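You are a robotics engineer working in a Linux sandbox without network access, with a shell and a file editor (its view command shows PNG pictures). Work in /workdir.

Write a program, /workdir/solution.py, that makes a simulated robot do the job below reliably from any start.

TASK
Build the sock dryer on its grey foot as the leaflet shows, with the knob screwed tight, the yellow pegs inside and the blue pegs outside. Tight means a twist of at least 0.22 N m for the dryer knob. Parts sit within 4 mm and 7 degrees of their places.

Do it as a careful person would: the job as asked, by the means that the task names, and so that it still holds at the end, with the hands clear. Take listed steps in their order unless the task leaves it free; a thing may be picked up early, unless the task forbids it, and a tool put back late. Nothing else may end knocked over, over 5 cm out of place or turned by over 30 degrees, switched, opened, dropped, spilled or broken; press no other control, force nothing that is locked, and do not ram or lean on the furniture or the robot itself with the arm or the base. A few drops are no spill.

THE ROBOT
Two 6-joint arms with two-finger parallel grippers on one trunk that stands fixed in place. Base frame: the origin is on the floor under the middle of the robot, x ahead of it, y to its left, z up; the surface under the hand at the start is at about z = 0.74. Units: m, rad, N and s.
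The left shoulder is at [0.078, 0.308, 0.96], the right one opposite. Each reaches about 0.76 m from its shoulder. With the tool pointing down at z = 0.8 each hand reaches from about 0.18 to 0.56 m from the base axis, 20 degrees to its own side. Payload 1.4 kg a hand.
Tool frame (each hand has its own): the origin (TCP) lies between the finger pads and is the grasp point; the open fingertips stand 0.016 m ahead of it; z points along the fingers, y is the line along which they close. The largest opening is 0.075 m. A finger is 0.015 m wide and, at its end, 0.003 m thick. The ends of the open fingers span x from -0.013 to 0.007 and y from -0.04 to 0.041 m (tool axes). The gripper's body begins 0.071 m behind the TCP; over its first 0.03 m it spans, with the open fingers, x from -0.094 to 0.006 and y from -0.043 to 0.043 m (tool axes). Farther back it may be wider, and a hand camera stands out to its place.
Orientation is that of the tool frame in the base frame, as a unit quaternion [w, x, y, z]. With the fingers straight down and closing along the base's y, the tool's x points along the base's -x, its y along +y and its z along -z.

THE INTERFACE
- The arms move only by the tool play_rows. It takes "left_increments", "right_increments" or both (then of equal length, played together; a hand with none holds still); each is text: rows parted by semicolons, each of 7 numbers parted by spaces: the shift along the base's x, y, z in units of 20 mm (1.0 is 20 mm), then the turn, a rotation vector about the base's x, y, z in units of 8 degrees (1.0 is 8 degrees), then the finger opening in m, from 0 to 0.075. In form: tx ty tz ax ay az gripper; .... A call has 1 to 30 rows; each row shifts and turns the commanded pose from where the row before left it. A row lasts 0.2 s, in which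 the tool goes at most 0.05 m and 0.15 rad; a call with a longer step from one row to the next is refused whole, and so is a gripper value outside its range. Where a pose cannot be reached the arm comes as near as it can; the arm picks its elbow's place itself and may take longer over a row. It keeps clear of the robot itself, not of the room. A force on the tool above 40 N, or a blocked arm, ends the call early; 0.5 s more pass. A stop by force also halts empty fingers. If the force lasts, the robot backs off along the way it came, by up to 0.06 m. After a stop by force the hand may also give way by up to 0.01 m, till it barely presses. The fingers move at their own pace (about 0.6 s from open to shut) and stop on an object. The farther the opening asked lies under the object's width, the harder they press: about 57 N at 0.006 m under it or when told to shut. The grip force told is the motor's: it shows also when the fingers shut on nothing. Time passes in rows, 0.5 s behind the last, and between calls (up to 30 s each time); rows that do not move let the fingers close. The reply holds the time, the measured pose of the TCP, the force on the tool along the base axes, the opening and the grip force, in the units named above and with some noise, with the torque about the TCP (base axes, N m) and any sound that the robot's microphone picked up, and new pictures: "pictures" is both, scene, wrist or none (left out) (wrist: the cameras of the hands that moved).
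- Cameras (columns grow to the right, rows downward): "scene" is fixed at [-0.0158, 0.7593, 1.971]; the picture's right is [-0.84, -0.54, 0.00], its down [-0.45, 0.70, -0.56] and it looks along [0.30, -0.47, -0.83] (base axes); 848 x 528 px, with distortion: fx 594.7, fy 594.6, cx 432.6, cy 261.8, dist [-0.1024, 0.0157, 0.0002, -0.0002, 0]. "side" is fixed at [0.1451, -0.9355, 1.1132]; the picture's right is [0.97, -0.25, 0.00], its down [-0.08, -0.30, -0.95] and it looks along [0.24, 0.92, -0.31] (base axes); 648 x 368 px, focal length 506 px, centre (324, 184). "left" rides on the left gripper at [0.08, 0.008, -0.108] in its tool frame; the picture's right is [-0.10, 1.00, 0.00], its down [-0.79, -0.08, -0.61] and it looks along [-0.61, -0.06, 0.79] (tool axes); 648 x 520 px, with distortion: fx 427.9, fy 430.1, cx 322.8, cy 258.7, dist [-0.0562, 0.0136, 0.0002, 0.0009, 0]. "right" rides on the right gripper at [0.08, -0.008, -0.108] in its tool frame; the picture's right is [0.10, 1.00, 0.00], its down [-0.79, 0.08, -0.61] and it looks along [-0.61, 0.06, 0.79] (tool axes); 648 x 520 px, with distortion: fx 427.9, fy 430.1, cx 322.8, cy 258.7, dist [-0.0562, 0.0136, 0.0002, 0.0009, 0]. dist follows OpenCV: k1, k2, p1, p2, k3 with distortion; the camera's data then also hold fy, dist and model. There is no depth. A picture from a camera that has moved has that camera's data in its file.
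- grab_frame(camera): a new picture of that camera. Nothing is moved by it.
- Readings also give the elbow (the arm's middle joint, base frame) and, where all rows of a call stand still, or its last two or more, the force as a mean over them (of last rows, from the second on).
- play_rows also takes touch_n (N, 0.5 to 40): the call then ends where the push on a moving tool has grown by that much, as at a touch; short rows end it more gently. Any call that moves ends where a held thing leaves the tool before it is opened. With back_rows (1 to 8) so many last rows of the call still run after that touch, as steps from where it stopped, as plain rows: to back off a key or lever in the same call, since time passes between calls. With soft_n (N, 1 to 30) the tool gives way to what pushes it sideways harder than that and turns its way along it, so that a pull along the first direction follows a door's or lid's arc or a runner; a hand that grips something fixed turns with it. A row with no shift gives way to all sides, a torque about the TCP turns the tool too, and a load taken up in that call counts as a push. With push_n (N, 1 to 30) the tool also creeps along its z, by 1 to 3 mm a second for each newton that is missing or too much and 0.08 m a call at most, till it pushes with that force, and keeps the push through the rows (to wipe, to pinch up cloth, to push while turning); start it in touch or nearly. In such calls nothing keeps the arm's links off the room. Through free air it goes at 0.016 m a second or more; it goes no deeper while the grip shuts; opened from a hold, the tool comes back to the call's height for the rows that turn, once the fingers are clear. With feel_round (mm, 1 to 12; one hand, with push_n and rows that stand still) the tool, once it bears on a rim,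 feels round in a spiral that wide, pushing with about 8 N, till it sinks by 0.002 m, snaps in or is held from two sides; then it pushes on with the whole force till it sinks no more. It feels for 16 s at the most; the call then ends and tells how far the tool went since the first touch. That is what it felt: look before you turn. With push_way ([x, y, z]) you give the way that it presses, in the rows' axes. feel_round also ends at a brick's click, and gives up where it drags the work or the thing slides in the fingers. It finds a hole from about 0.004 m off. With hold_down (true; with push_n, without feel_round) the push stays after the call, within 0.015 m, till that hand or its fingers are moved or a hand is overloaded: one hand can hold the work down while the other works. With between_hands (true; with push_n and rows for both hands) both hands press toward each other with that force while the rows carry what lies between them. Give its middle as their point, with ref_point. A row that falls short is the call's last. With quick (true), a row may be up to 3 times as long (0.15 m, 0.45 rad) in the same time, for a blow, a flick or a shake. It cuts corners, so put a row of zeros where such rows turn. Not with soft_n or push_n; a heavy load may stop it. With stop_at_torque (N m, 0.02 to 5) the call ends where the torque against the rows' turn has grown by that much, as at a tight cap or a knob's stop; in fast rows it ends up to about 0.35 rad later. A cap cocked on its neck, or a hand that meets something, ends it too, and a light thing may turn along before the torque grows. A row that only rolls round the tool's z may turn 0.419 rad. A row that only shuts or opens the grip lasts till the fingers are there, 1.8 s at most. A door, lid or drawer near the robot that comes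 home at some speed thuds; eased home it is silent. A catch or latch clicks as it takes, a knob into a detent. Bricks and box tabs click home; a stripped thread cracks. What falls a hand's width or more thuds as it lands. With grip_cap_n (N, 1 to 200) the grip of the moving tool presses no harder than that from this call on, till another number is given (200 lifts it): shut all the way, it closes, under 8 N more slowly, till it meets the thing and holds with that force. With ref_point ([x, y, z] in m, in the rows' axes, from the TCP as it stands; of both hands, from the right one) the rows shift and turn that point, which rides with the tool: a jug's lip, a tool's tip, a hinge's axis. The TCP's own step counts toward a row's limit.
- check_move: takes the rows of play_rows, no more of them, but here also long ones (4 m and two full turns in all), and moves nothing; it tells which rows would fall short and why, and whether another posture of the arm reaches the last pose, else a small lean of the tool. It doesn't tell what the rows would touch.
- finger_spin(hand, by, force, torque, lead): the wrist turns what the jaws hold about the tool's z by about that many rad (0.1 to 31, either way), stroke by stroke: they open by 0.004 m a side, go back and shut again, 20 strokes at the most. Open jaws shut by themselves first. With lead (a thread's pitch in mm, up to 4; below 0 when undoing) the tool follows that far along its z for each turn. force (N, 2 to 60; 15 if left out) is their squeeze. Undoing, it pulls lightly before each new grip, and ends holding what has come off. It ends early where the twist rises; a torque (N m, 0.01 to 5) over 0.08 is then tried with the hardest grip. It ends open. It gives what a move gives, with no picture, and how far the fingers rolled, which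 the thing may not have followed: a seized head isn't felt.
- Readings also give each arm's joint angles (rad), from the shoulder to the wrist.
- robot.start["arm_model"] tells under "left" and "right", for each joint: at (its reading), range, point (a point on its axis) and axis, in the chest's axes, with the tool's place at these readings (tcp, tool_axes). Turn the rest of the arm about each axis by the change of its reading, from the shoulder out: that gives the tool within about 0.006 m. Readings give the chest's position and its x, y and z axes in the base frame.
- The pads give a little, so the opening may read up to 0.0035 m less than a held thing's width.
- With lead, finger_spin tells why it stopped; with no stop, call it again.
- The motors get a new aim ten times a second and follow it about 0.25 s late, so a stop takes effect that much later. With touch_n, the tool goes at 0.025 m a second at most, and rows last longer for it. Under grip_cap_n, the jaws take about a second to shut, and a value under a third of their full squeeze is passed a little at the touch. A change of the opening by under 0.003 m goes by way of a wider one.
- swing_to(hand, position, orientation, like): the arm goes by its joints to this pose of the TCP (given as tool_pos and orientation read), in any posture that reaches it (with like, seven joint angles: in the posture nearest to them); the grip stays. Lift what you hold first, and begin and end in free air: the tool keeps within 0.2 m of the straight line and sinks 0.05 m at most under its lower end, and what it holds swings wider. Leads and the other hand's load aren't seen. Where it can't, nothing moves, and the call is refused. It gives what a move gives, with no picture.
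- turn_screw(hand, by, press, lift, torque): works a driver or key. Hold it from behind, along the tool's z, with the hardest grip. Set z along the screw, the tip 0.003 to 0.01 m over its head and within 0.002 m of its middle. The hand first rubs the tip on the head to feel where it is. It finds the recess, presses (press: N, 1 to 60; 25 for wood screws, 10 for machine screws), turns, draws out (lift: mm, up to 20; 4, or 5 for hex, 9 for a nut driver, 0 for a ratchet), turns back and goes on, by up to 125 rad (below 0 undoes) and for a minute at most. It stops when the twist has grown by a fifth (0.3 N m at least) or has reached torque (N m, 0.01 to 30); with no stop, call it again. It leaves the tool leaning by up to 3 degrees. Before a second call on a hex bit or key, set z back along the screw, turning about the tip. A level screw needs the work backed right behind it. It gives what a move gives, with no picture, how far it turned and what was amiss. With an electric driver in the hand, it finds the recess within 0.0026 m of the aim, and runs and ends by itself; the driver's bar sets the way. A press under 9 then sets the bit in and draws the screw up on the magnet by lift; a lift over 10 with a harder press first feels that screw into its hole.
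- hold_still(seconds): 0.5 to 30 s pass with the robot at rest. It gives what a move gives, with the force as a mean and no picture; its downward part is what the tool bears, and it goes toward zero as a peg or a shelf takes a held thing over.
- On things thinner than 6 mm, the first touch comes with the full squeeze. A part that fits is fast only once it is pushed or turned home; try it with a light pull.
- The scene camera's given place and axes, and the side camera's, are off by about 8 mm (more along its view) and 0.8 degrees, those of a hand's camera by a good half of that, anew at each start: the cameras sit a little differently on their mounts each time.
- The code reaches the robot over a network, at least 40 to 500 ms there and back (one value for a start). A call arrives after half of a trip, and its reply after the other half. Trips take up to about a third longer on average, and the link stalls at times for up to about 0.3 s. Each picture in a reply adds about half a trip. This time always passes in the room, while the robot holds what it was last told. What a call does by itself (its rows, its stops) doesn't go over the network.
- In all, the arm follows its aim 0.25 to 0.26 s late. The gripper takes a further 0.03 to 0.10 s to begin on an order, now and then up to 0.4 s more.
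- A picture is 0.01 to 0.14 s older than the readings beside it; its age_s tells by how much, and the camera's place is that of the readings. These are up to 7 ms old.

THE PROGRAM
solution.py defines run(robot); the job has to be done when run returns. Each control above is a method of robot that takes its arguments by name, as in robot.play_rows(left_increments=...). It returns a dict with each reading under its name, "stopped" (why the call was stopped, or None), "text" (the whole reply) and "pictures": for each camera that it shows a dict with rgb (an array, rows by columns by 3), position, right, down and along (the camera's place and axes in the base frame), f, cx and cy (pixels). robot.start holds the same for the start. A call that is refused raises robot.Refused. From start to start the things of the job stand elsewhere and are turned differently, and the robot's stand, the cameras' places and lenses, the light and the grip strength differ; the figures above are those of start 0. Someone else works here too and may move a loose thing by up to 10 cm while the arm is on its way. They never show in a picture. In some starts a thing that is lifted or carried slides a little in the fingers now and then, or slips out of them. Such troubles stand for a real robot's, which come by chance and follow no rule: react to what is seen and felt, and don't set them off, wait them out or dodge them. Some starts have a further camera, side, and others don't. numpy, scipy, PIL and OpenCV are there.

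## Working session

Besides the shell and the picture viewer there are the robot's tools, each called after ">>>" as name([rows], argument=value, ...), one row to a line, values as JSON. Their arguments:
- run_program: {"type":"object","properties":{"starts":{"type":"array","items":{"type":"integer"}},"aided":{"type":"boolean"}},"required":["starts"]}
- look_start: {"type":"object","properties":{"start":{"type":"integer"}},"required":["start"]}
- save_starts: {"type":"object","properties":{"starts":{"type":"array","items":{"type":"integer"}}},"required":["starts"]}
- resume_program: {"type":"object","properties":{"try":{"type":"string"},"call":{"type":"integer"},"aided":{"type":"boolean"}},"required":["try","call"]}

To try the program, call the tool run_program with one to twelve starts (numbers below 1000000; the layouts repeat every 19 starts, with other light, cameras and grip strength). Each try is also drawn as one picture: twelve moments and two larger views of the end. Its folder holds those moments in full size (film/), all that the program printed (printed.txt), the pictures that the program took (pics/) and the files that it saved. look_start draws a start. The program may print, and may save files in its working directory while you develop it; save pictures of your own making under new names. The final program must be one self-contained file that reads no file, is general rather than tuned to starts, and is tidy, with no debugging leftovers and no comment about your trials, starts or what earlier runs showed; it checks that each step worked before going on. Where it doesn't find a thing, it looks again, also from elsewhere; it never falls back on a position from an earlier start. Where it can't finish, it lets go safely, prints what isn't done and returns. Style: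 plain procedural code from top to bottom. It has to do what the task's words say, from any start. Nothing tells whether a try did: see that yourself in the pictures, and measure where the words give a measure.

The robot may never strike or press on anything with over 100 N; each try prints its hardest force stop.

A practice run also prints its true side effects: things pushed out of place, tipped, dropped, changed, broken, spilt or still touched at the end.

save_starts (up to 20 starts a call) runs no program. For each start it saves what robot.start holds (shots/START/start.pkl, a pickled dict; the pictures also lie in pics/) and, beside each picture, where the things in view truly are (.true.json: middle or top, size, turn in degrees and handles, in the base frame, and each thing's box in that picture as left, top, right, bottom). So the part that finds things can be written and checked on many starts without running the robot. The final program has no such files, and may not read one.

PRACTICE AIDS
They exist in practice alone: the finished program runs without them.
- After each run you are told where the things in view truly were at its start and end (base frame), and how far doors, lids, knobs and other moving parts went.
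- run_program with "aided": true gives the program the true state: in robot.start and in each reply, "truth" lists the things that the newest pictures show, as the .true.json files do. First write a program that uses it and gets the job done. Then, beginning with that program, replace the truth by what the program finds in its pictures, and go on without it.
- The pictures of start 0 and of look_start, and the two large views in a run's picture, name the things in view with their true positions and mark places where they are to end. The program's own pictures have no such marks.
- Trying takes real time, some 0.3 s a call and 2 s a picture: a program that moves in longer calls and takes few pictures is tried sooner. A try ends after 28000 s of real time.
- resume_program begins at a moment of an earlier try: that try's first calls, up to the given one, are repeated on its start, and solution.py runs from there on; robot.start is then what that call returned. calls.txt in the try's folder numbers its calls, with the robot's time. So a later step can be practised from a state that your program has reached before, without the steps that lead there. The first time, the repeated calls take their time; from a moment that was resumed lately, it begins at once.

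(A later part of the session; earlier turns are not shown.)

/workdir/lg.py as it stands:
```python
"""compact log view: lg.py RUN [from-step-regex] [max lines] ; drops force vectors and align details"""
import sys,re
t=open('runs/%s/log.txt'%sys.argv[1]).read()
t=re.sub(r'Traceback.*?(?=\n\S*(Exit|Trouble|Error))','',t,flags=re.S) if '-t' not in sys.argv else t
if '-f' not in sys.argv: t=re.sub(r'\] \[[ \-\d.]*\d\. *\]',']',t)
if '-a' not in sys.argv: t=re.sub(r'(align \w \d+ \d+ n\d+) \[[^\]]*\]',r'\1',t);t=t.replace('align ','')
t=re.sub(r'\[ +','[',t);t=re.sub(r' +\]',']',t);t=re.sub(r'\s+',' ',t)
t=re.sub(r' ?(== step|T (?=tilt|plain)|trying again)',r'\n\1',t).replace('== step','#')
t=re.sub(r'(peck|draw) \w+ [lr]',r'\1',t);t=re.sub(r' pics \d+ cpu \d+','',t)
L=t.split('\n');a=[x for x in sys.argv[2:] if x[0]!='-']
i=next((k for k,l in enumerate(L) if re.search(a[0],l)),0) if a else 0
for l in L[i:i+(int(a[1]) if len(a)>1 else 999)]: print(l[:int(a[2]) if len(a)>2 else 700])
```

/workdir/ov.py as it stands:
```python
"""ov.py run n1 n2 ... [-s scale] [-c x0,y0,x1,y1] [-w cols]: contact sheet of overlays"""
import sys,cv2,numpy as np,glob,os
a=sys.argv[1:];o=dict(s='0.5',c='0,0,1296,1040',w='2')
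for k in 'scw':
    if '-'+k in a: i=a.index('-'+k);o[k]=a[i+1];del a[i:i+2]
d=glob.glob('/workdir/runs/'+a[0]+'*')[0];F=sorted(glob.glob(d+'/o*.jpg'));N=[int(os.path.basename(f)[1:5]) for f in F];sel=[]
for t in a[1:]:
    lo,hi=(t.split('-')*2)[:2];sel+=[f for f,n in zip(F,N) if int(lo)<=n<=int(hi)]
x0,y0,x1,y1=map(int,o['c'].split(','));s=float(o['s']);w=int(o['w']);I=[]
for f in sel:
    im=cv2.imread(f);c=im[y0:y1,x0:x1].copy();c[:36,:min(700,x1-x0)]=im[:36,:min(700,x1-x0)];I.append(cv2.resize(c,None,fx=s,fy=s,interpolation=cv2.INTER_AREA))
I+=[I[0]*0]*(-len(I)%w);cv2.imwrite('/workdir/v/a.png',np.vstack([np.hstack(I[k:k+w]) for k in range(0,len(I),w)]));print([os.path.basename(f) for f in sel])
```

```bash
cd /workdir && for s in 2 5; do python lg.py 018_start$s "post 1" 26 330; done
```

```text
# post 1 call 97 take post left 0.5 l 87 0 n0 r 93 96 n47 l 89 0 n0 r 98 94 n37 peck [0.4 -0. 38.9] [-0.6 0.4 32.5] sway 2 [-0. 0.6 27.7] push [1.2 -0. 3.] sway 3 [3.9 1.8 2.5] l 87 0 n0 home [-0.7 -0.9 2.9] push [0.7 -0.2 3.1] sway 3 [3.9 1. 2.3] sway 4 [3.8 0.6 2.1] l 87 0 n0 home [0.2 -0.5 1.2] REF [0.2 -0.5 1.2] out [1.1 0.1
T plain 0 0 0 peck [-0.6 -0.5 37.6] [-0.3 -0.1 32.4] sway 2 [-0.3 -0. 29.1] push [0.6 0.5 1.3] sway 3 [1.2 0.4 1.1] R True out [0.5 -1.2 46.9]
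T plain 2 0 1 peck [-0.4 -0.6 39.] [-1.2 -0.1 35.1] sway 2 [1.4 -6.4 35.2] R False out [-0.7 -0.9 45.]
T plain 0 -2 -1 peck [-1.1 1.7 39.2] [-0.9 -0.7 32.5] sway 2 [-0.7 -0.5 27.7] R True out [-0.8 -0.3 43.9]
T plain -2 2 0 peck [-0.2 -0.4 38.9] [-0.8 1.2 35.] sway 2 [-0.6 0.1 35.4] R False out [-0.1 0.4 44.5]
T plain 3 1 2 peck [-1. 0.2 39.5] [1.2 1. 35.8] sway 2 [3. -5.6 36.3] R False out [0.4 -1.6 44.]
T plain -1 -3 0 peck [2. 0.8 40.] [0.2 2.6 35.7] sway 2 [-1.7 2.9 36.] R False out [-0.2 -0.1 44.1]
T plain -3 0 -2 peck [-0.3 -0.7 38.4] [0.6 2.1 35.8] sway 2 [-0.3 2.8 33.4] R False out [0.1 0.6 43.4]
T plain 2 3 1 peck [-0.6 -0.7 38.7] [-1.1 -1.1 35.8] sway 2 [-20.5 -9.7 29.] R False out [-7.3 -1.3 43.6]
T plain 0 0 0 peck [-0.2 -0.4 38.7] [0.2 -0. 32.2] sway 2 [-0.1 0.5 27.6] push [0.3 0.8 1.1] R True out [1.4 0.3 43.5]
T plain 2 0 1 peck [-0.1 -0.9 38.6] [-0.5 -0.6 32.5] sway 2 [-0.4 -1.7 29.4] R True out [-1. -0.3 44.4]
T plain 0 -2 -1 peck [0.7 -0.7 39.] [-2.4 0.3 30.2] R True out [-0.8 -1.6 42.1]
T plain -2 2 0 peck [0.1 -1. 38.2] [-0.5 2.3 35.] sway 2 [1.9 -7.2 35.5] R False out [0.5 0.9 46.]
T plain 3 1 2 peck [0.1 0.5 39.1] [-0.9 -0.4 36.2] sway 2 [-0.3 -1.6 34.] R False out [-0.4 1.2 44.3]
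T plain -1 -3 0 peck [-0.1 0.3 39.] [-0.3 0.3 36.2] sway 2 [0.1 1. 36.7] R False out [0.7 1.5 43.4]
T plain -3 0 -2 peck [-0.4 -0. 38.8] [1.2 -0.3 36.3] sway 2 [0.6 2.4 33.5] R False out [0.6 1.1 43.1]
T plain 2 3 1 peck [0.4 0.3 38.9] [1.2 2.1 36.3] sway 2 [-1.5 5.3 36.9] R False out [0.9 -0.3 45.1]
T tilt 0 0 0 peck [-0.2 -0.2 39.1] [-0.9 0.2 31.5] draw [1. -0.8 34.] [-1. 2.9 31.6] [-0.1 -0.2 23.] push [0.3 -0.4 2.7] sway 3 [4.1 0.5 2.4] R True out [5.1 -5.8 49.6]
T tilt 2 0 1 peck [0.7 -0.6 38.8] [-0.3 -1.2 36.4] draw [-0.1 4.1 39.5] [1.7 -11.3 37.6] [2.3 -9.5 36.5] sway 2 [-2.1 0.8 37.1] R False out [1.2 -0.8 44.2]
T tilt 0 -2 -1 peck [0.2 0.9 39.1] [-0.5 0.6 36.5] draw [-3.9 -4.7 38.7] [4.9 2.5 36.7] [2.5 0.9 25.6] R True out [1.5 -2.6 47.9]
T tilt -2 2 0 peck [-0. -0.9 38.7] [-0.3 0.3 36.6] draw [5.5 0.2 39.1] [-6.7 2.2 36.7] [-4.7 1.1 36.4] sway 2 [5.5 3. 32.1] R False out [-0.9 -3. 41.8]
T tilt 3 1 2 peck [-0.8 1.6 38.7] [0.6 2.3 34.8] draw [-3.9 2.1 37.2] [4.6 -5.9 35.2] [2.3 -3. 27.7] push [1.4 0.5 1.1] R True out [-0.3 -0.6 46.4]
T tilt -1 -3 0 peck [0.4 0.1 39.4] [-0. 0.6 35.] draw [1. -3.9 38.5] [1.5 5.8 35.3] [1.8 3.2 35.] sway 2 [-1.6 0.7 30.7] R True out [-1.3 -1.8 42.3]
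T tilt -3 0 -2 peck [-0.2 -0.9 38.9] [-1.7 1. 35.] draw [3.4 3.6 38.4] [-1. 0.8 34.5] [1. 2.3 29.3] R True out [1.7 -0.1 43.9]
T tilt 2 3 1 peck [1. 0.9 39.4] [-0.5 0.5 34.9] draw [-4.5 -1.5 37.7] [31.5 11.9 38.8] [18.3 7.6 35.2] sway 2 [-2.6 0.4 35.2] R False SystemExit: lab done ended: SystemExit('lab done') step post 1 calls 336 cpu 43 
# post 1 call 89 take post left 0.4 l 91 0 n0 r 99 96 n47 l 88 0 n0 r 98 78 n31 peck [-0.1 1.7 39.8] [-1.6 -0.3 32.3] sway 2 [-1.5 -0.5 27.5] push [-0.8 -0.6 6.7] sway 3 [-0.6 -2.6 3.6] sway 4 [-0.6 -3.5 3.4] sway 6 [-1.2 -3.6 3.1] sway 8 [-1. -3.3 2.8] l 86 0 n0 home [0.2 -0.3 2.4] REF [0.2 -0.3 2.4] out [-1.3 -0.8 47.7]
T plain 0 0 0 peck [-0.1 0.6 39.2] [-0.4 -0.5 31.2] sway 2 [-0.4 -0.3 25.9] push [-0.2 -1.2 2.2] sway 3 [-0.6 -2.4 2.3] R True out [-0.3 -1.9 47.7]
T plain 2 0 1 peck [-2.4 -2. 39.1] [-0.4 -0.3 32.1] sway 2 [-0.1 -0.4 27.2] R True out [0.4 -1. 46.5]
T plain 0 -2 -1 peck [2. -1.3 39.5] [-0.6 -0.3 35.9] sway 2 [1.1 -2. 33.3] R False out [1.7 0.8 42.9]
T plain -2 2 0 peck [-1.2 0.8 39.6] [-1.1 0.1 36.2] sway 2 [0.5 -5.4 36.6] R False out [2.1 -0.8 46.1]
T plain 3 1 2 peck [0.4 -0.5 38.7] [-1.9 -1.2 37.2] sway 2 [0.5 -1. 37.8] R False out [1.7 0.2 44.4]
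T plain -1 -3 0 peck [0.2 0.2 39.2] [-3.3 -0.7 37.5] sway 2 [4.5 -2.5 37.6] R False out [2.8 -0.9 43.6]
T plain -3 0 -2 peck [0.2 0.7 38.7] [0.6 1.6 37.3] sway 2 [-1.2 -3. 35.4] R False out [1.8 -1.4 45.7]
T plain 2 3 1 peck [-0.3 0.7 38.9] [-2.3 -1. 37.3] sway 2 [3.4 -2.5 37.7] R False out [-0.2 -1.5 46.3]
T plain 0 0 0 peck [0.2 0.3 39.4] [0.6 -0.7 36.1] sway 2 [-0.7 -0.4 32.9] R False out [0.8 -0.2 44.2]
T plain 2 0 1 peck [1.5 -0. 38.7] [-1.7 -0.3 35.9] sway 2 [-0.5 1.5 31.7] R False out [-0.4 0.4 44.5]
T plain 0 -2 -1 peck [0.2 -0.8 39.3] [-2.2 -1.9 36.3] sway 2 [6.1 0.1 36.3] R False out [-0.2 0.2 43.6]
T plain -2 2 0 peck [0.5 0.6 38.9] [-0.7 1. 36.1] sway 2 [-3.6 -2. 33.2] R False out [0.8 -0.1 43.4]
T plain 3 1 2 peck [-2. -0.5 39.] [-0.5 0.7 37.] sway 2 [5.5 -0.9 37.6] R False out [3.5 3. 42.6]
T plain -1 -3 0 peck [0.8 0.1 38.7] [-1.2 -0.7 37.3] sway 2 [2.6 -2.4 37.] R False out [1.6 0.7 43.5]
T plain -3 0 -2 peck [0.3 -0.4 38.5] [0.1 0.8 37.4] sway 2 [-1.8 -2.1 35.] R False out [3. -0.5 42.8]
T plain 2 3 1 peck [-0.6 -0.3 38.4] [0.2 0.5 37.] sway 2 [6.7 -2. 37.8] R False out [1.7 2.5 44.1]
T tilt 0 0 0 peck [0.8 0.7 38.1] [-0.6 0.3 32.2] draw [-0. -1.2 34.7] [-2.9 1. 32.3] [-0.5 -0.3 22.6] push [0.2 -0.3 5.] sway 3 [-0. -4.1 3.5] sway 4 [0.5 -4.9 3.4] sway 6 [0.3 -4.9 3.1] sway 8 [0.1 -5.3 2.6] R True out [8.9 -4.1 44.4]
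T tilt 2 0 1 peck [2.2 -0.9 38.6] [-1.5 -2.4 31.2] draw [-2.1 0.8 36.] [-1.1 -6.1 35.3] [-0.8 -3. 20.] R True out [8. 6.9 39.4] out [9. 7.6 39.7] out [9.9 7.4 38.9] out [8.6 7.2 39.3]
T tilt 0 -2 -1 peck [8.7 7.1 37.8] [7.9 7.8 36.8] draw [-2.5 -2.6 39.6] [-2.3 -0.2 39.] [-3.1 -1.5 36.9] sway 2 [-3.4 -3.2 37.] R False out [-5.3 -2.9 42.3]
T tilt -2 2 0 peck [1. 1.5 38.6] [-0.5 0.9 37.1] draw [6.7 1.3 39.1] [-7.5 0.8 38.] [-4.9 0.5 37.3] sway 2 [-0.2 -4.5 37.5] R False out [1.5 1.4 43.9]
T tilt 3 1 2 peck [-0.2 0.7 39.] [-0.7 0.9 37.2] draw [-3.6 3.3 39.9] [0.5 1.4 35.6] [-1.1 2.6 27.6] push [-0.3 -0.2 3.4] sway 3 [-1.1 -2.3 3.4] sway 4 [-1.4 -2.8 3.1] sway 6 [-1.2 -2.9 2.7] R True out [2. 0.4 43.3]
T tilt -1 -3 0 peck [-0.4 -0.2 39.2] [-1.5 -0.4 37.] draw [0.3 -4.3 40.7] [-4.5 5.3 38.3] [-2.3 3. 37.2] sway 2 [6.4 -2.2 37.2] R False out [2.9 -0.4 42.9]
T tilt -3 0 -2 peck [-0.2 -0.9 39.4] [0.3 -0.7 37.] draw [3. 2.8 40.] [-2.3 -10.3 37.3] [-1.5 -7. 34.5] sway 2 [-1.6 -5.9 31.6] R False out [1.6 -0.9 43.7]
T tilt 2 3 1 peck [0.8 -0.6 38.8] [-1.3 -1.3 37.] draw [-4.8 -1.2 40.8] [-1.1 -0.3 37.3] [-3.3 -1.3 29.5] R True SystemExit: lab done ended: SystemExit('lab done') step post 1 calls 345 cpu 48 
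```

```bash
cd /workdir && python lg.py 018_start5 "T tilt 2 0 1" 2 900 -f; python lg.py 018_start45 "tighten" 1 3000 | cut -c 620-; python lg.py 018_start46 "tighten" 1 3000 | sed 's/stroke 109 //g' | cut -c1-1700;  python lg.py 018_start47 "tighten" 1 3000 | sed 's/stroke 109 //g'| cut -c 400-1700
```

```text
T tilt 2 0 1 peck [2.2 -0.9 38.6] [-1.5 -2.4 31.2] [-0. 1. -1.] draw [-2.1 0.8 36.] [-1.1 -6.1 35.3] [-4. 2. 3.] [-0.8 -3. 20.] [3. -2. -0.] R True out [8. 6.9 39.4] [0. -1. -1.] out [9. 7.6 39.7] [0. 0. -2.] out [9.9 7.4 38.9] [1. -0. -2.] out [8.6 7.2 39.3] [-0. 0. -2.]
T tilt 0 -2 -1 peck [8.7 7.1 37.8] [7.9 7.8 36.8] [0. 1. 10.] draw [-2.5 -2.6 39.6] [-2.3 -0.2 39.] [2. -1. 6.] [-3.1 -1.5 36.9] [-2. 2. 7.] sway 2 [-3.4 -3.2 37.] [0. 3. 4.] R False out [-5.3 -2.9 42.3] [-0. 1. -2.]
2 0.2 1.4] 0.0379 [548 stopped: stopped in row 3 (left hand): the torque grew by the amount asked; the commanded pose is now the measured one] lead 0.06 5.6 0.28 [0.24, 0.16, 0.27] [-0.5, -1.3, 5.3] lead 0.08 8.3 0.26 [0.27, 0.12, 0.25] [-0.3, -2.5, 5.0] lead 0.10 11.8 0.36 [0.25, 0.06, 0.34] [0.2, -3.0, 3.9] lead 0.12 16.1 0.40 [0.2, 0.05, 0.39] [-1.2, -2.1, 3.1] lead 0.14 21.2 0.44 [0.22, -0.01, 0.43] [-0.8, -3.0, 4.0] lead 0.16 27.2 0.57 [0.21, 0.04, 0.56] [-1.3, -2.3, 4.3] stroke 33 0.57 [0.5 -1.8 2.2] 0.0372 check knob 100 85 [0. 0.1 1.4 -0. 0.1 -0.] dryer 70 [-1.9 1.5 0.6 0.7 0.2 -1.]
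# tightening the knob call 370 0.05 [0.3 3.7 3.4] 0.0387 0.09 [1.1 3.5 1.6] 0.0376 0.08 [0.2 3.8 1.6] 0.0377 0.07 [0.7 2.8 1.6] 0.0387 0.08 [-0.3 3.5 2.6] 0.0371 0.05 [0. 3.6 1.4] 0.0386 0.11 [0.2 3.4 0.6] 0.037 0.05 [0.3 2.4 2.] 0.0385 0.08 [-0.2 3.5 1.4] 0.0378 0.08 [0.3 2.4 1.5] 0.0381 0.10 [-0.2 2.9 0.3] 0.0384 0.08 [-0.7 3.1 1.7] 0.0369 0.10 [-0.4 3.2 0.7] 0.0385 0.09 [-0.3 2.8 1.1] 0.0372 0.11 [1.1 3.5 0.5] 0.0387 stroke 108 0.22 [-0. 3.2 1.] 0.0376 [457 stopped: stopped in row 3 (left hand): the torque grew by the amount asked; the commanded pose is now the measured one] lead 0.06 11.8 0.24 [0.08, 0.04, 0.25] [-2.1, 2.1, 1.8] lead 0.08 14.0 0.32 [0.06, 0.03, 0.31] [0.4, -1.4, 2.8] lead 0.10 16.9 0.39 [0.0, 0.07, 0.38] [-0.4, -2.1, 3.5] lead 0.12 20.5 0.41 [0.01, 0.05, 0.39] [-0.6, -2.8, 2.7] lead 0.14 25.1 0.42 [-0.01, 0.09, 0.41] [-0.5, -2.3, 1.2] lead 0.16 31.0 0.55 [0.04, 0.02, 0.53] [-0.1, -3.6, 1.9] stroke 37 0.55 [-1.1 0.3 2.1] 0.0368 check knob 95 76 [0.1 0.1 1.3 -0.2 -0.1 0.] dryer 73 [-1.4 -0.6 2.1 -0.1 0.3 -1.7]
 -0.6 1.7] 0.0371 0.10 [-0.6 -0.7 0.9] 0.0383 stroke 108 0.29 [-0.5 -1.1 1.7] 0.0378 [426 stopped: stopped in row 3 (left hand): the torque grew by the amount asked; the commanded pose is now the measured one] lead 0.06 3.6 0.08 [0.18, 0.07, 0.08] [-1.3, 1.1, 3.6] lead 0.08 7.0 0.32 [0.04, 0.05, 0.32] [-0.6, 0.6, 2.6] lead 0.10 10.0 0.42 [0.06, 0.02, 0.41] [-0.4, -2.0, 4.3] lead 0.12 14.3 0.39 [0.05, 0.05, 0.39] [-0.5, -1.3, 4.0] lead 0.14 19.1 0.43 [0.1, 0.0, 0.42] [-0.5, -2.1, 2.7] lead 0.16 25.2 0.62 [0.07, 0.03, 0.61] [-1.1, -1.2, 5.3] stroke 31 0.62 [1.3 -0.1 2.7] 0.0373 check knob 95 82 [0.1 0.2 1.1 0. 0.1 -0.] dryer 78 [-2.3 -0.3 1.1 -0. 0.3 -2.1]
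```

```bash
cd /workdir && python lg.py 018_start44 "dish 1" 6 500; echo; python lg.py 018_start47 "yellow 3" 7 700; echo;  python lg.py 018_start46 "dish 1" 30 420 | grep -v "^# tight"
```

```text
# dish 1 call 77 take dish left 0.3 peck [0.8 0.3 36.5] [0.2 0. 34.2] draw [-0.5 -4.4 36.8] [-1. 2.8 29.8] [-1. 0.5 18.5] push [-0.3 0.3 0.3] l 77 79 n37 home [0.2 0.5 -0.3] check dish 83 86 [0.1 0.2 -0.9 -0.2 0.5 0.]
# post 1 call 106 take post left 0.7 l 90 0 n0 r 98 91 n44 l 89 0 n0 r 91 70 n26 peck [0. 0.2 40.] [-1.8 1.4 29.6] push [-0.1 -1.1 6.4] sway 3 [3.3 -0.5 2.3] sway 4 [4.1 -1.3 1.9] l 81 0 n0 home [-3.4 -0.8 2.3] check post 78 86 [-0.2 -0.2 2.9 -0.4 0.4 -1.]
# hub 1 call 139 take hub left 1.2
trying again: the hub lies otherwise than thought
trying again: no way to move the hub
trying again: no way to move the hub

# yellow 3 call 511 take yellow1 right 1.3 r 93 94 n59 r 96 88 n82 peck [0.1 0.1 54.8] [-2. -4.1 43.6] push [1.3 1.7 -0.9] r 97 85 n72 home [0.6 3.5 -1.2] check yellow1 95 74 [-0. -0.1 0. 0.9 -0.2 0.2]
# yellow 4 call 538 take yellow7 right 1.4 r 77 83 n37 r 78 91 n45 peck [1. 1.9 59.2] [1. -0. 51.2] draw [-1.2 -4.3 54.1] [4.4 10.6 51.6] [3.7 5.4 50.1] sway 2 [3.2 -1. 50.6] out
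trying again: out of reach
trying again: out of reach
trying again: out of reach
trying again: out of reach
trying again: out of reach

# dish 1 call 84 take dish left 0.3
trying again: the dish lies otherwise than thought take dish left 0.3 peck [-0.7 0.3 36.2] [0.5 0.1 34.] draw [-0. -4.5 36.6] [-0.5 2.8 31.7] [-0.8 0.2 18.4] push [-0.1 -0.4 -0.1] l 89 93 n46 home [0.5 0.2 0.3] check dish 94 85 [0.9 -0.2 -0.5 0.3 0.1 -0.]
# post 1 call 112 take post left 0.3 l 87 0 n0 r 86 90 n42 l 89 0 n0 r 92 80 n34 peck [-2.6 0.7 37.1] [-1.7 2.2 32.4] sway 2 [-1.3 1.9 27.4] push [0.3 -0.2 11.5] sway 3 [4.2 1. 3.2] sway 4 [6.9 0.3 2.5] sway 6 [7.6 0.1 2.4] l 88 0 n0 home [2.8 0.5 3.] push [2.8 0.6 2.5] sway 3 [5.5 1.2 2.3] l 92 0 n0 home [1.3 0.6 2.2] check post 78 82 [-0.1 0.2 -0.4 0.1 0.1 0.]
# hub 1 call 156 take hub left 0.5 l 94 87 n35 l 94 88 n35 peck [-0.7 0.9 43.3] [-1.6 2.6 34.6] push [0.3 -0.7 2.5] sway 3 [0.8 -0.4 2.3] l 91 92 n34 home [0.8 -1.6 2.7] check hub 91 90 [0.6 -0.1 3. 0.1 0.5 0.9] check hub 77 88 [-0. -0.2 3. -0.1 0. 0.2]
# arm 1 call 187 take arm0 right 0.5 r 92 95 n22 r 87 96 n16 l 72 95 n119 peck [0.4 0.1 22.8] [3.4 -2. 11.6] push [-0.9 1.7 1.1] r 92 0 n0 home [-0.5 1.7 0.9] check arm0 90 63 [-0.7 -0.2 -5.4 0.3 -0.3 0.1] check arm0 91 63 [-0.5 -0.1 -5.2 0.2 0. 0.7]
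# arm 2 call 214 take arm1 right 0.8 r 94 96 n14 l 78 86 n89 r 96 95 n14 l 75 90 n95 peck [0.1 0. 23.3] [2.5 1.3 14.] push [-1.4 -2.7 -0.4] r 96 0 n0 home [-2.4 -4.5 0.1] check arm1 77 59 [-0.2 0.5 -6.7 0. -0.2 0.6] check arm1 80 62 [-0.3 -0.2 -6.1 0.3 -0.2 0.4]
# arm 3 call 246 take arm2 right 1.4 l 96 74 n28 l 96 76 n22 peck [-0.4 -1.3 23.9] [-1.3 -2.3 19.4] sway 2 [-1.3 -0.1 19.7] out [-1.9 -0.6 29.7] l 93 82 n30 peck [-0.5 0.9 22.3] [-1.1 -3. 19.5] sway 2 [-1.2 -0.2 19.7] out [-1.2 -0.3 27.1] l 94 80 n27 r 82 76 n42 peck [-0.4 0.3 22.6] [3.5 1.5 13.2] push [0.8 -1.5 -1.] l 96 0 n0 home [0.9 -2.3 -1.] check arm2 96 95 [-0.8 1.3 0.3 -2.8 -1. 1.1]
# arm 4 call 310 take arm3 left 1.3 r 90 78 n29 r 89 75 n26 peck [-0.2 0.1 22.6] [-0.8 -1.1 14.4] push [1.6 1.5 -1.9] r 87 92 n26 home [1.9 1.5 -1.3] check arm3 82 93 [0.1 0.5 0.3 -0.5 1.8 0.6]
# knob 1 call 344 take knob right 0.9 r 88 92 n29 r 74 91 n28 peck [-0.3 -0.2 12.5] [1. -0.4 6.3] [361 row 23 (row 23: the arm would meet the other arm; short by 0.0 m and 0.087 rad)] r 79 95 n26 thread [-0.3 -0. 7.3] [366 row 1 (row 1: the arm would meet the other arm; short by 0.007 m and 0.0 rad)] check knob 95 55 [0. -0.1 6.8 0.3 -0.1 -0.] check knob 95 72 [0. -0.3 6.7 -0. -0.4 -0.]
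# yellow 1 call 470 take yellow0 right 1.0 r 96 97 n94 r 97 98 n90 peck [-1.8 -1.6 52.8] [-2.1 -4.1 44.7] push [1.1 1.2 -0.3] r 95 97 n71 home [0.6 2.4 -0.7] check yellow0 96 93 [0.4 -0.1 0.2 0.9 -0. 0.2]
# yellow 2 call 499 take yellow6 right 1.1 r 82 100 n51 r 84 97 n39 peck [0.4 -1.4 56.1] [-2.4 -0.9 49.4] draw [1.1 -6. 53.5] [-1. 8. 46.3] [-5.3 6.2 36.8] sway 2 [-4.4 1.8 30.7] push [-0.1 -0.1 -0.7] r 91 89 n36 home [-0.9 -0.9 0.6] check yellow6 93 86 [0.1 0. 0.4 -0. 0.1 0.7]
# yellow 3 call 539 take yellow1 right 1.4 r 96 92 n74 r 96 96 n90 peck [-2. -0.2 54.5] [-4.1 -4.5 42.7] push [3.5 0.7 -1.] r 95 93 n76 home [2.1 2.7 -0.9] check yellow1 97 96 [0.2 -0.1 -0. 0.9 -0.4 0.]
# yellow 4 call 565 take yellow7 right 1.4 r 83 97 n37 r 84 100 n39 peck [0.4 -0.6 55.5] [3.5 -3.2 50.4] draw [0.5 -4.7 52.9] [-1.4 10.4 45.] [-7.7 7.5 34.6] sway 2 [-8. 3.1 26.5] out [-1.3 -0.5 61.2] r 83 100 n52 peck [1.4 0.7 55.6] [-6.8 2.3 41.2] push [3.3 0.3 0.7] r 88 0 n0 home [0.5 -0.3 1.9] check yellow7 82 91 [0.4 0.1 0.4 -0.1 0.4 -0.4]
# blue 1 call 612 take blue2 right 1.0 r 85 95 n71 r 89 98 n72 peck [-0.3 0.5 54.8] [-2.3 -2.4 48.2] draw [-0.1 -4.5 51.7] [-0. 7.7 47.9] [-0. -2.2 35.9] push [-0.7 -1.8 -1.2] r 85 97 n52 home [0.2 -0.2 -0.] check blue2 97 87 [0.4 -0. 0.3 0.4 0.1 0.1]
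# blue 2 call 641 take blue3 right 1.1 r 90 85 n55 r 84 92 n39 peck [2.5 -1.2 55.7] [-1.8 0.1 47.9] draw [-0.5 -4.3 51.3] [-0.2 15.9 42.5] [-2.9 10.8 34.6] sway 2 [-3.6 2.6 27.] push [-0.2 0.3 -2.4] r 74 94 n22 home [-0.4 -1.1 0.] check blue3 86 87 [0.4 -0.2 0.6 0.5 -0.6 0.6]
# blue 3 call 676 take blue5 right 1.7 r 92 91 n50 r 89 90 n62 peck [0.5 -0.3 55.5] [-2.4 -2.9 44.4] push [2.6 0.1 -1.8] r 84 73 n49 home [2.1 3.1 -2.] check blue5 81 98 [-0.6 0. 0.2 -0.1 -2. 0.3]
# blue 4 call 702 take blue4 right 2.0 r 86 96 n21 r 86 98 n24 peck [0.6 -0. 54.3] [6.1 -1.8 42.6] push [-3.2 2.7 0.6] r 73 63 n12 home [0.9 3.3 3.] push [-1.3 0.7 2.] sway 3 [-1.5 -0.1 0.5] r 83 76 n7 home [-4.9 1.2 1.6] check blue4 95 87 [-0. -0.2 -0. 0.4 -0.8 0.1]
# end call 737 step end calls 738 cpu 121 
```

```bash
cd /workdir && cat du.py | sed -n 1,80p | cut -c1-220; ls runs/018_start44/o01[34]*; python ov.py 018_start44 138-144 -s 0.5 -w 3
```

```text
from core import *
import core,pickle,os,time
np.set_printoptions(precision=2,suppress=True,linewidth=200)
if os.path.exists('/workdir/v/a.png'): os.remove('/workdir/v/a.png')
def rows(*R,out='v/a.png'):
    R=[np.hstack([np.pad(x,((0,max(y.shape[0] for y in r)-x.shape[0]),(0,0),(0,0))) for x in r]) for r in R];W=max(r.shape[1] for r in R)
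    cv2.imwrite(out,np.vstack([np.pad(x,((0,0),(0,W-x.shape[1]),(0,0))) for x in R]))
def draw(p,items,sc=1,crop=None,text=''):
    im=cv2.resize((255*(p['rgb'][...,::-1]/255.)**0.75).astype(np.uint8),None,fx=sc,fy=sc,interpolation=cv2.INTER_CUBIC if sc>=1 else cv2.INTER_AREA);U=[]
    for m,T,cov in items:
        i,X,uv,nn,cr=outline(p,m,T,cov);U+=list(uv)
        for u,c in zip(uv,cr): cv2.circle(im,tuple((((u+.5)*sc-.5)*16).astype(int)),12,(0,200,255) if c else (0,0,255),-1,cv2.LINE_AA,4)
    if crop:
        c=((np.min(U,0)+np.max(U,0))/2*sc).astype(int) if U else np.array(im.shape[1::-1])//2
        im=np.pad(im,((crop[1],)*2,(crop[0],)*2,(0,0)))[c[1]:c[1]+2*crop[1],c[0]:c[0]+2*crop[0]]
    im=im[::-1,::-1].copy();cv2.putText(im,text,(4,14),0,.5,(0,255,255),1);return im
class Fake: pass
def load_survey(s,run='009'):
    log=pickle.load(open(f'runs/{run}_start{s}/log.pkl','rb'));r=Fake();r.start=log[0];set_up(r)
    P=[take_picture(h,p) for r in log for h,p in r['pictures'].items() if h in SIDE]
    for p in P: p['other_tool']=shift([0,0,3])
    for h in SIDE:
        Ph=[p for p in P if p['hand']==h];learn_table_colour(h,Ph);learn_mount(h,Ph[:4])
    for p in P: place_camera(p)
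    return P,log[0]['truth']
def truth_poses(t):
    """candidate poses for a truth entry"""
    n=t['name'].split();k=n[-1] if n[-1]!='peg' else n[0];B=shift(t['centre'])@turn(2,t['yaw']*DEG)
    mid=dict(foot=.026,dish=.013,post=.107,hub=.011,knob=.009,yellow=-.02,blue=-.02)
    if k!='arm': return k,[B@shift(-UP*mid[k])]
    o=shift([-.0475,0,.005])
    if t['tilt']>60: return k,[B@turn(0,s*np.pi/2)@o for s in(1,-1)]
    return k,[B@turn(1,t['tilt']*DEG)@o]
STARTS=(19,23,24,26,28,30,33,36)
def restore(D):
    P,H,A=D;HANDS.update(H);PARTS.clear();PARTS.update(A);return P
def fitdims(fn,par,free,views,spans=(8,6,4,3,3,2,2,2),sd=3.):
    """views: list of dict(pic,T,doubt,cov); each view has own pose with prior about T"""
    par=dict(par);p0=dict(par)
    for v in views: v['x']=np.zeros(6)
    for span in spans:
        m=fn(**par);ms=[fn(**dict(par,**{k:par[k]+1e-3})) for k in free];H=np.eye(len(free))/sd**2;g=-np.array([par[k]-p0[k] for k in free])/sd**2;keep=[];res=[]
        for v in views:
            A=v.get('axes',shift(carry(v['T'],m['middle'])));pose=lambda x:A@delta(x)@inv(A)@v['T'];p=v['pic'];T=pose(v['x']);v['fit']=T
            r,X,uv,nn,cr=outline(p,m,T,v['cov'])
            if len(r)<12: continue
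            off,tr,ins=nearest_edges(p,uv,nn,m['edges'][r,14].astype(int),cr,span);w=.5*tr*np.where(cr,.35,1)*(.4+.6*ins)/(1+(off/(.35*span))**2);res+=list(np.abs(off))
            Jp=np.array([((project(p,carry(inv(p['T'])@pose(v['x']+e),X))-uv)*nn).sum(1)/1e-6 for e in np.eye(6)*1e-6]).T;Jd=np.zeros((len(r),len(free)))
            for j,mj in enumerate(ms):
                r2,X2,uv2,_,_=outline(p,mj,T,v['cov']);_,a,b=np.intersect1d(r,r2,return_indices=True);Jd[a,j]=np.clip(((uv2[b]-uv[a])*nn[a]).sum(1)/1e-3,-9,9)
            pr=np.diag(np.array(v['doubt'])**-2.);Hp=np.linalg.inv(Jp.T@(Jp*w[:,None])+pr);gp=Jp.T@(w*off)-pr@v['x'];B=Jp.T@(Jd*w[:,None])
            H+=Jd.T@(Jd*w[:,None])-B.T@Hp@B;g+=Jd.T@(w*off)-B.T@Hp@gp;keep.append((v,Hp,gp,B))
        d=np.linalg.solve(H,g)
        for j,k in enumerate(free): par[k]+=d[j]
        for v,Hp,gp,B in keep: v['x']=v['x']+Hp@(gp-B@d)
    print({k:round(float(v),2) for k,v in par.items()},'sd',np.sqrt(np.diag(np.linalg.inv(H))),'res %.2f'%np.median(res),len(keep))
    return par

def compare(truth):
    out=[]
    for t in truth:
        if 'peg' in t['name']: continue
        k,Ts=truth_poses(t);C=[(norm(error_about(middle_of(p),p['T'],T)[:3]),n,T) for n,p in PARTS.items() if p['kind']==k for T in Ts]
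        if not C: out.append(k+':MISSING');continue
        C=[(d+.02*norm(twist(inv(T)@PARTS[n]['T'])[3:])*(k=='arm'),d,n,T) for d,n,T in C];_,d,n,T=min(C,key=lambda c:c[0]);r=twist(inv(T)@PARTS[n]['T'])[3:]
        a=norm(r) if k=='arm' else 0 if k=='dish' else abs(wrap(heading(PARTS[n]['T'])-heading(T),np.pi/2))
        out.append('%s:%.0f/%.0f%s'%(n,d*1000,a/DEG,'!!' if d>.013 or a>5*DEG else ''))
    return ' '.join(out)
import json
def layout(s):
    r=Fake();r.start=pickle.load(open(f'shots/{s}/start.pkl','rb'));set_up(r);seen={}
    for f in('scene','side','left','right'):
        f=f'shots/{s}/pics/000_{f}.true.json'
        if os.path.exists(f):
            for t in json.load(open(f))['things']: seen[tuple(t['centre'])]=t
    pegs=[t for t in seen.values() if 'peg' in t['name']];c=np.mean([t['centre'] for t in pegs],0);n=0
    assert len(pegs)==8,(s,len(pegs))
    S=shift([c[0],c[1],TABLE])@turn(2,pegs[0]['yaw']*DEG);add_part('stand','stand',S)
    for k,(col,T) in enumerate(zip(STAND_PEGS,STAND_PLACES)): add_part(col+str(k),col,S@T,on='stand')
    for t in seen.values():
runs/018_start44/o0132.jpg
runs/018_start44/o0136.jpg
runs/018_start44/o0139.jpg
runs/018_start44/o0142.jpg
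['o0139.jpg', 'o0142.jpg']
```

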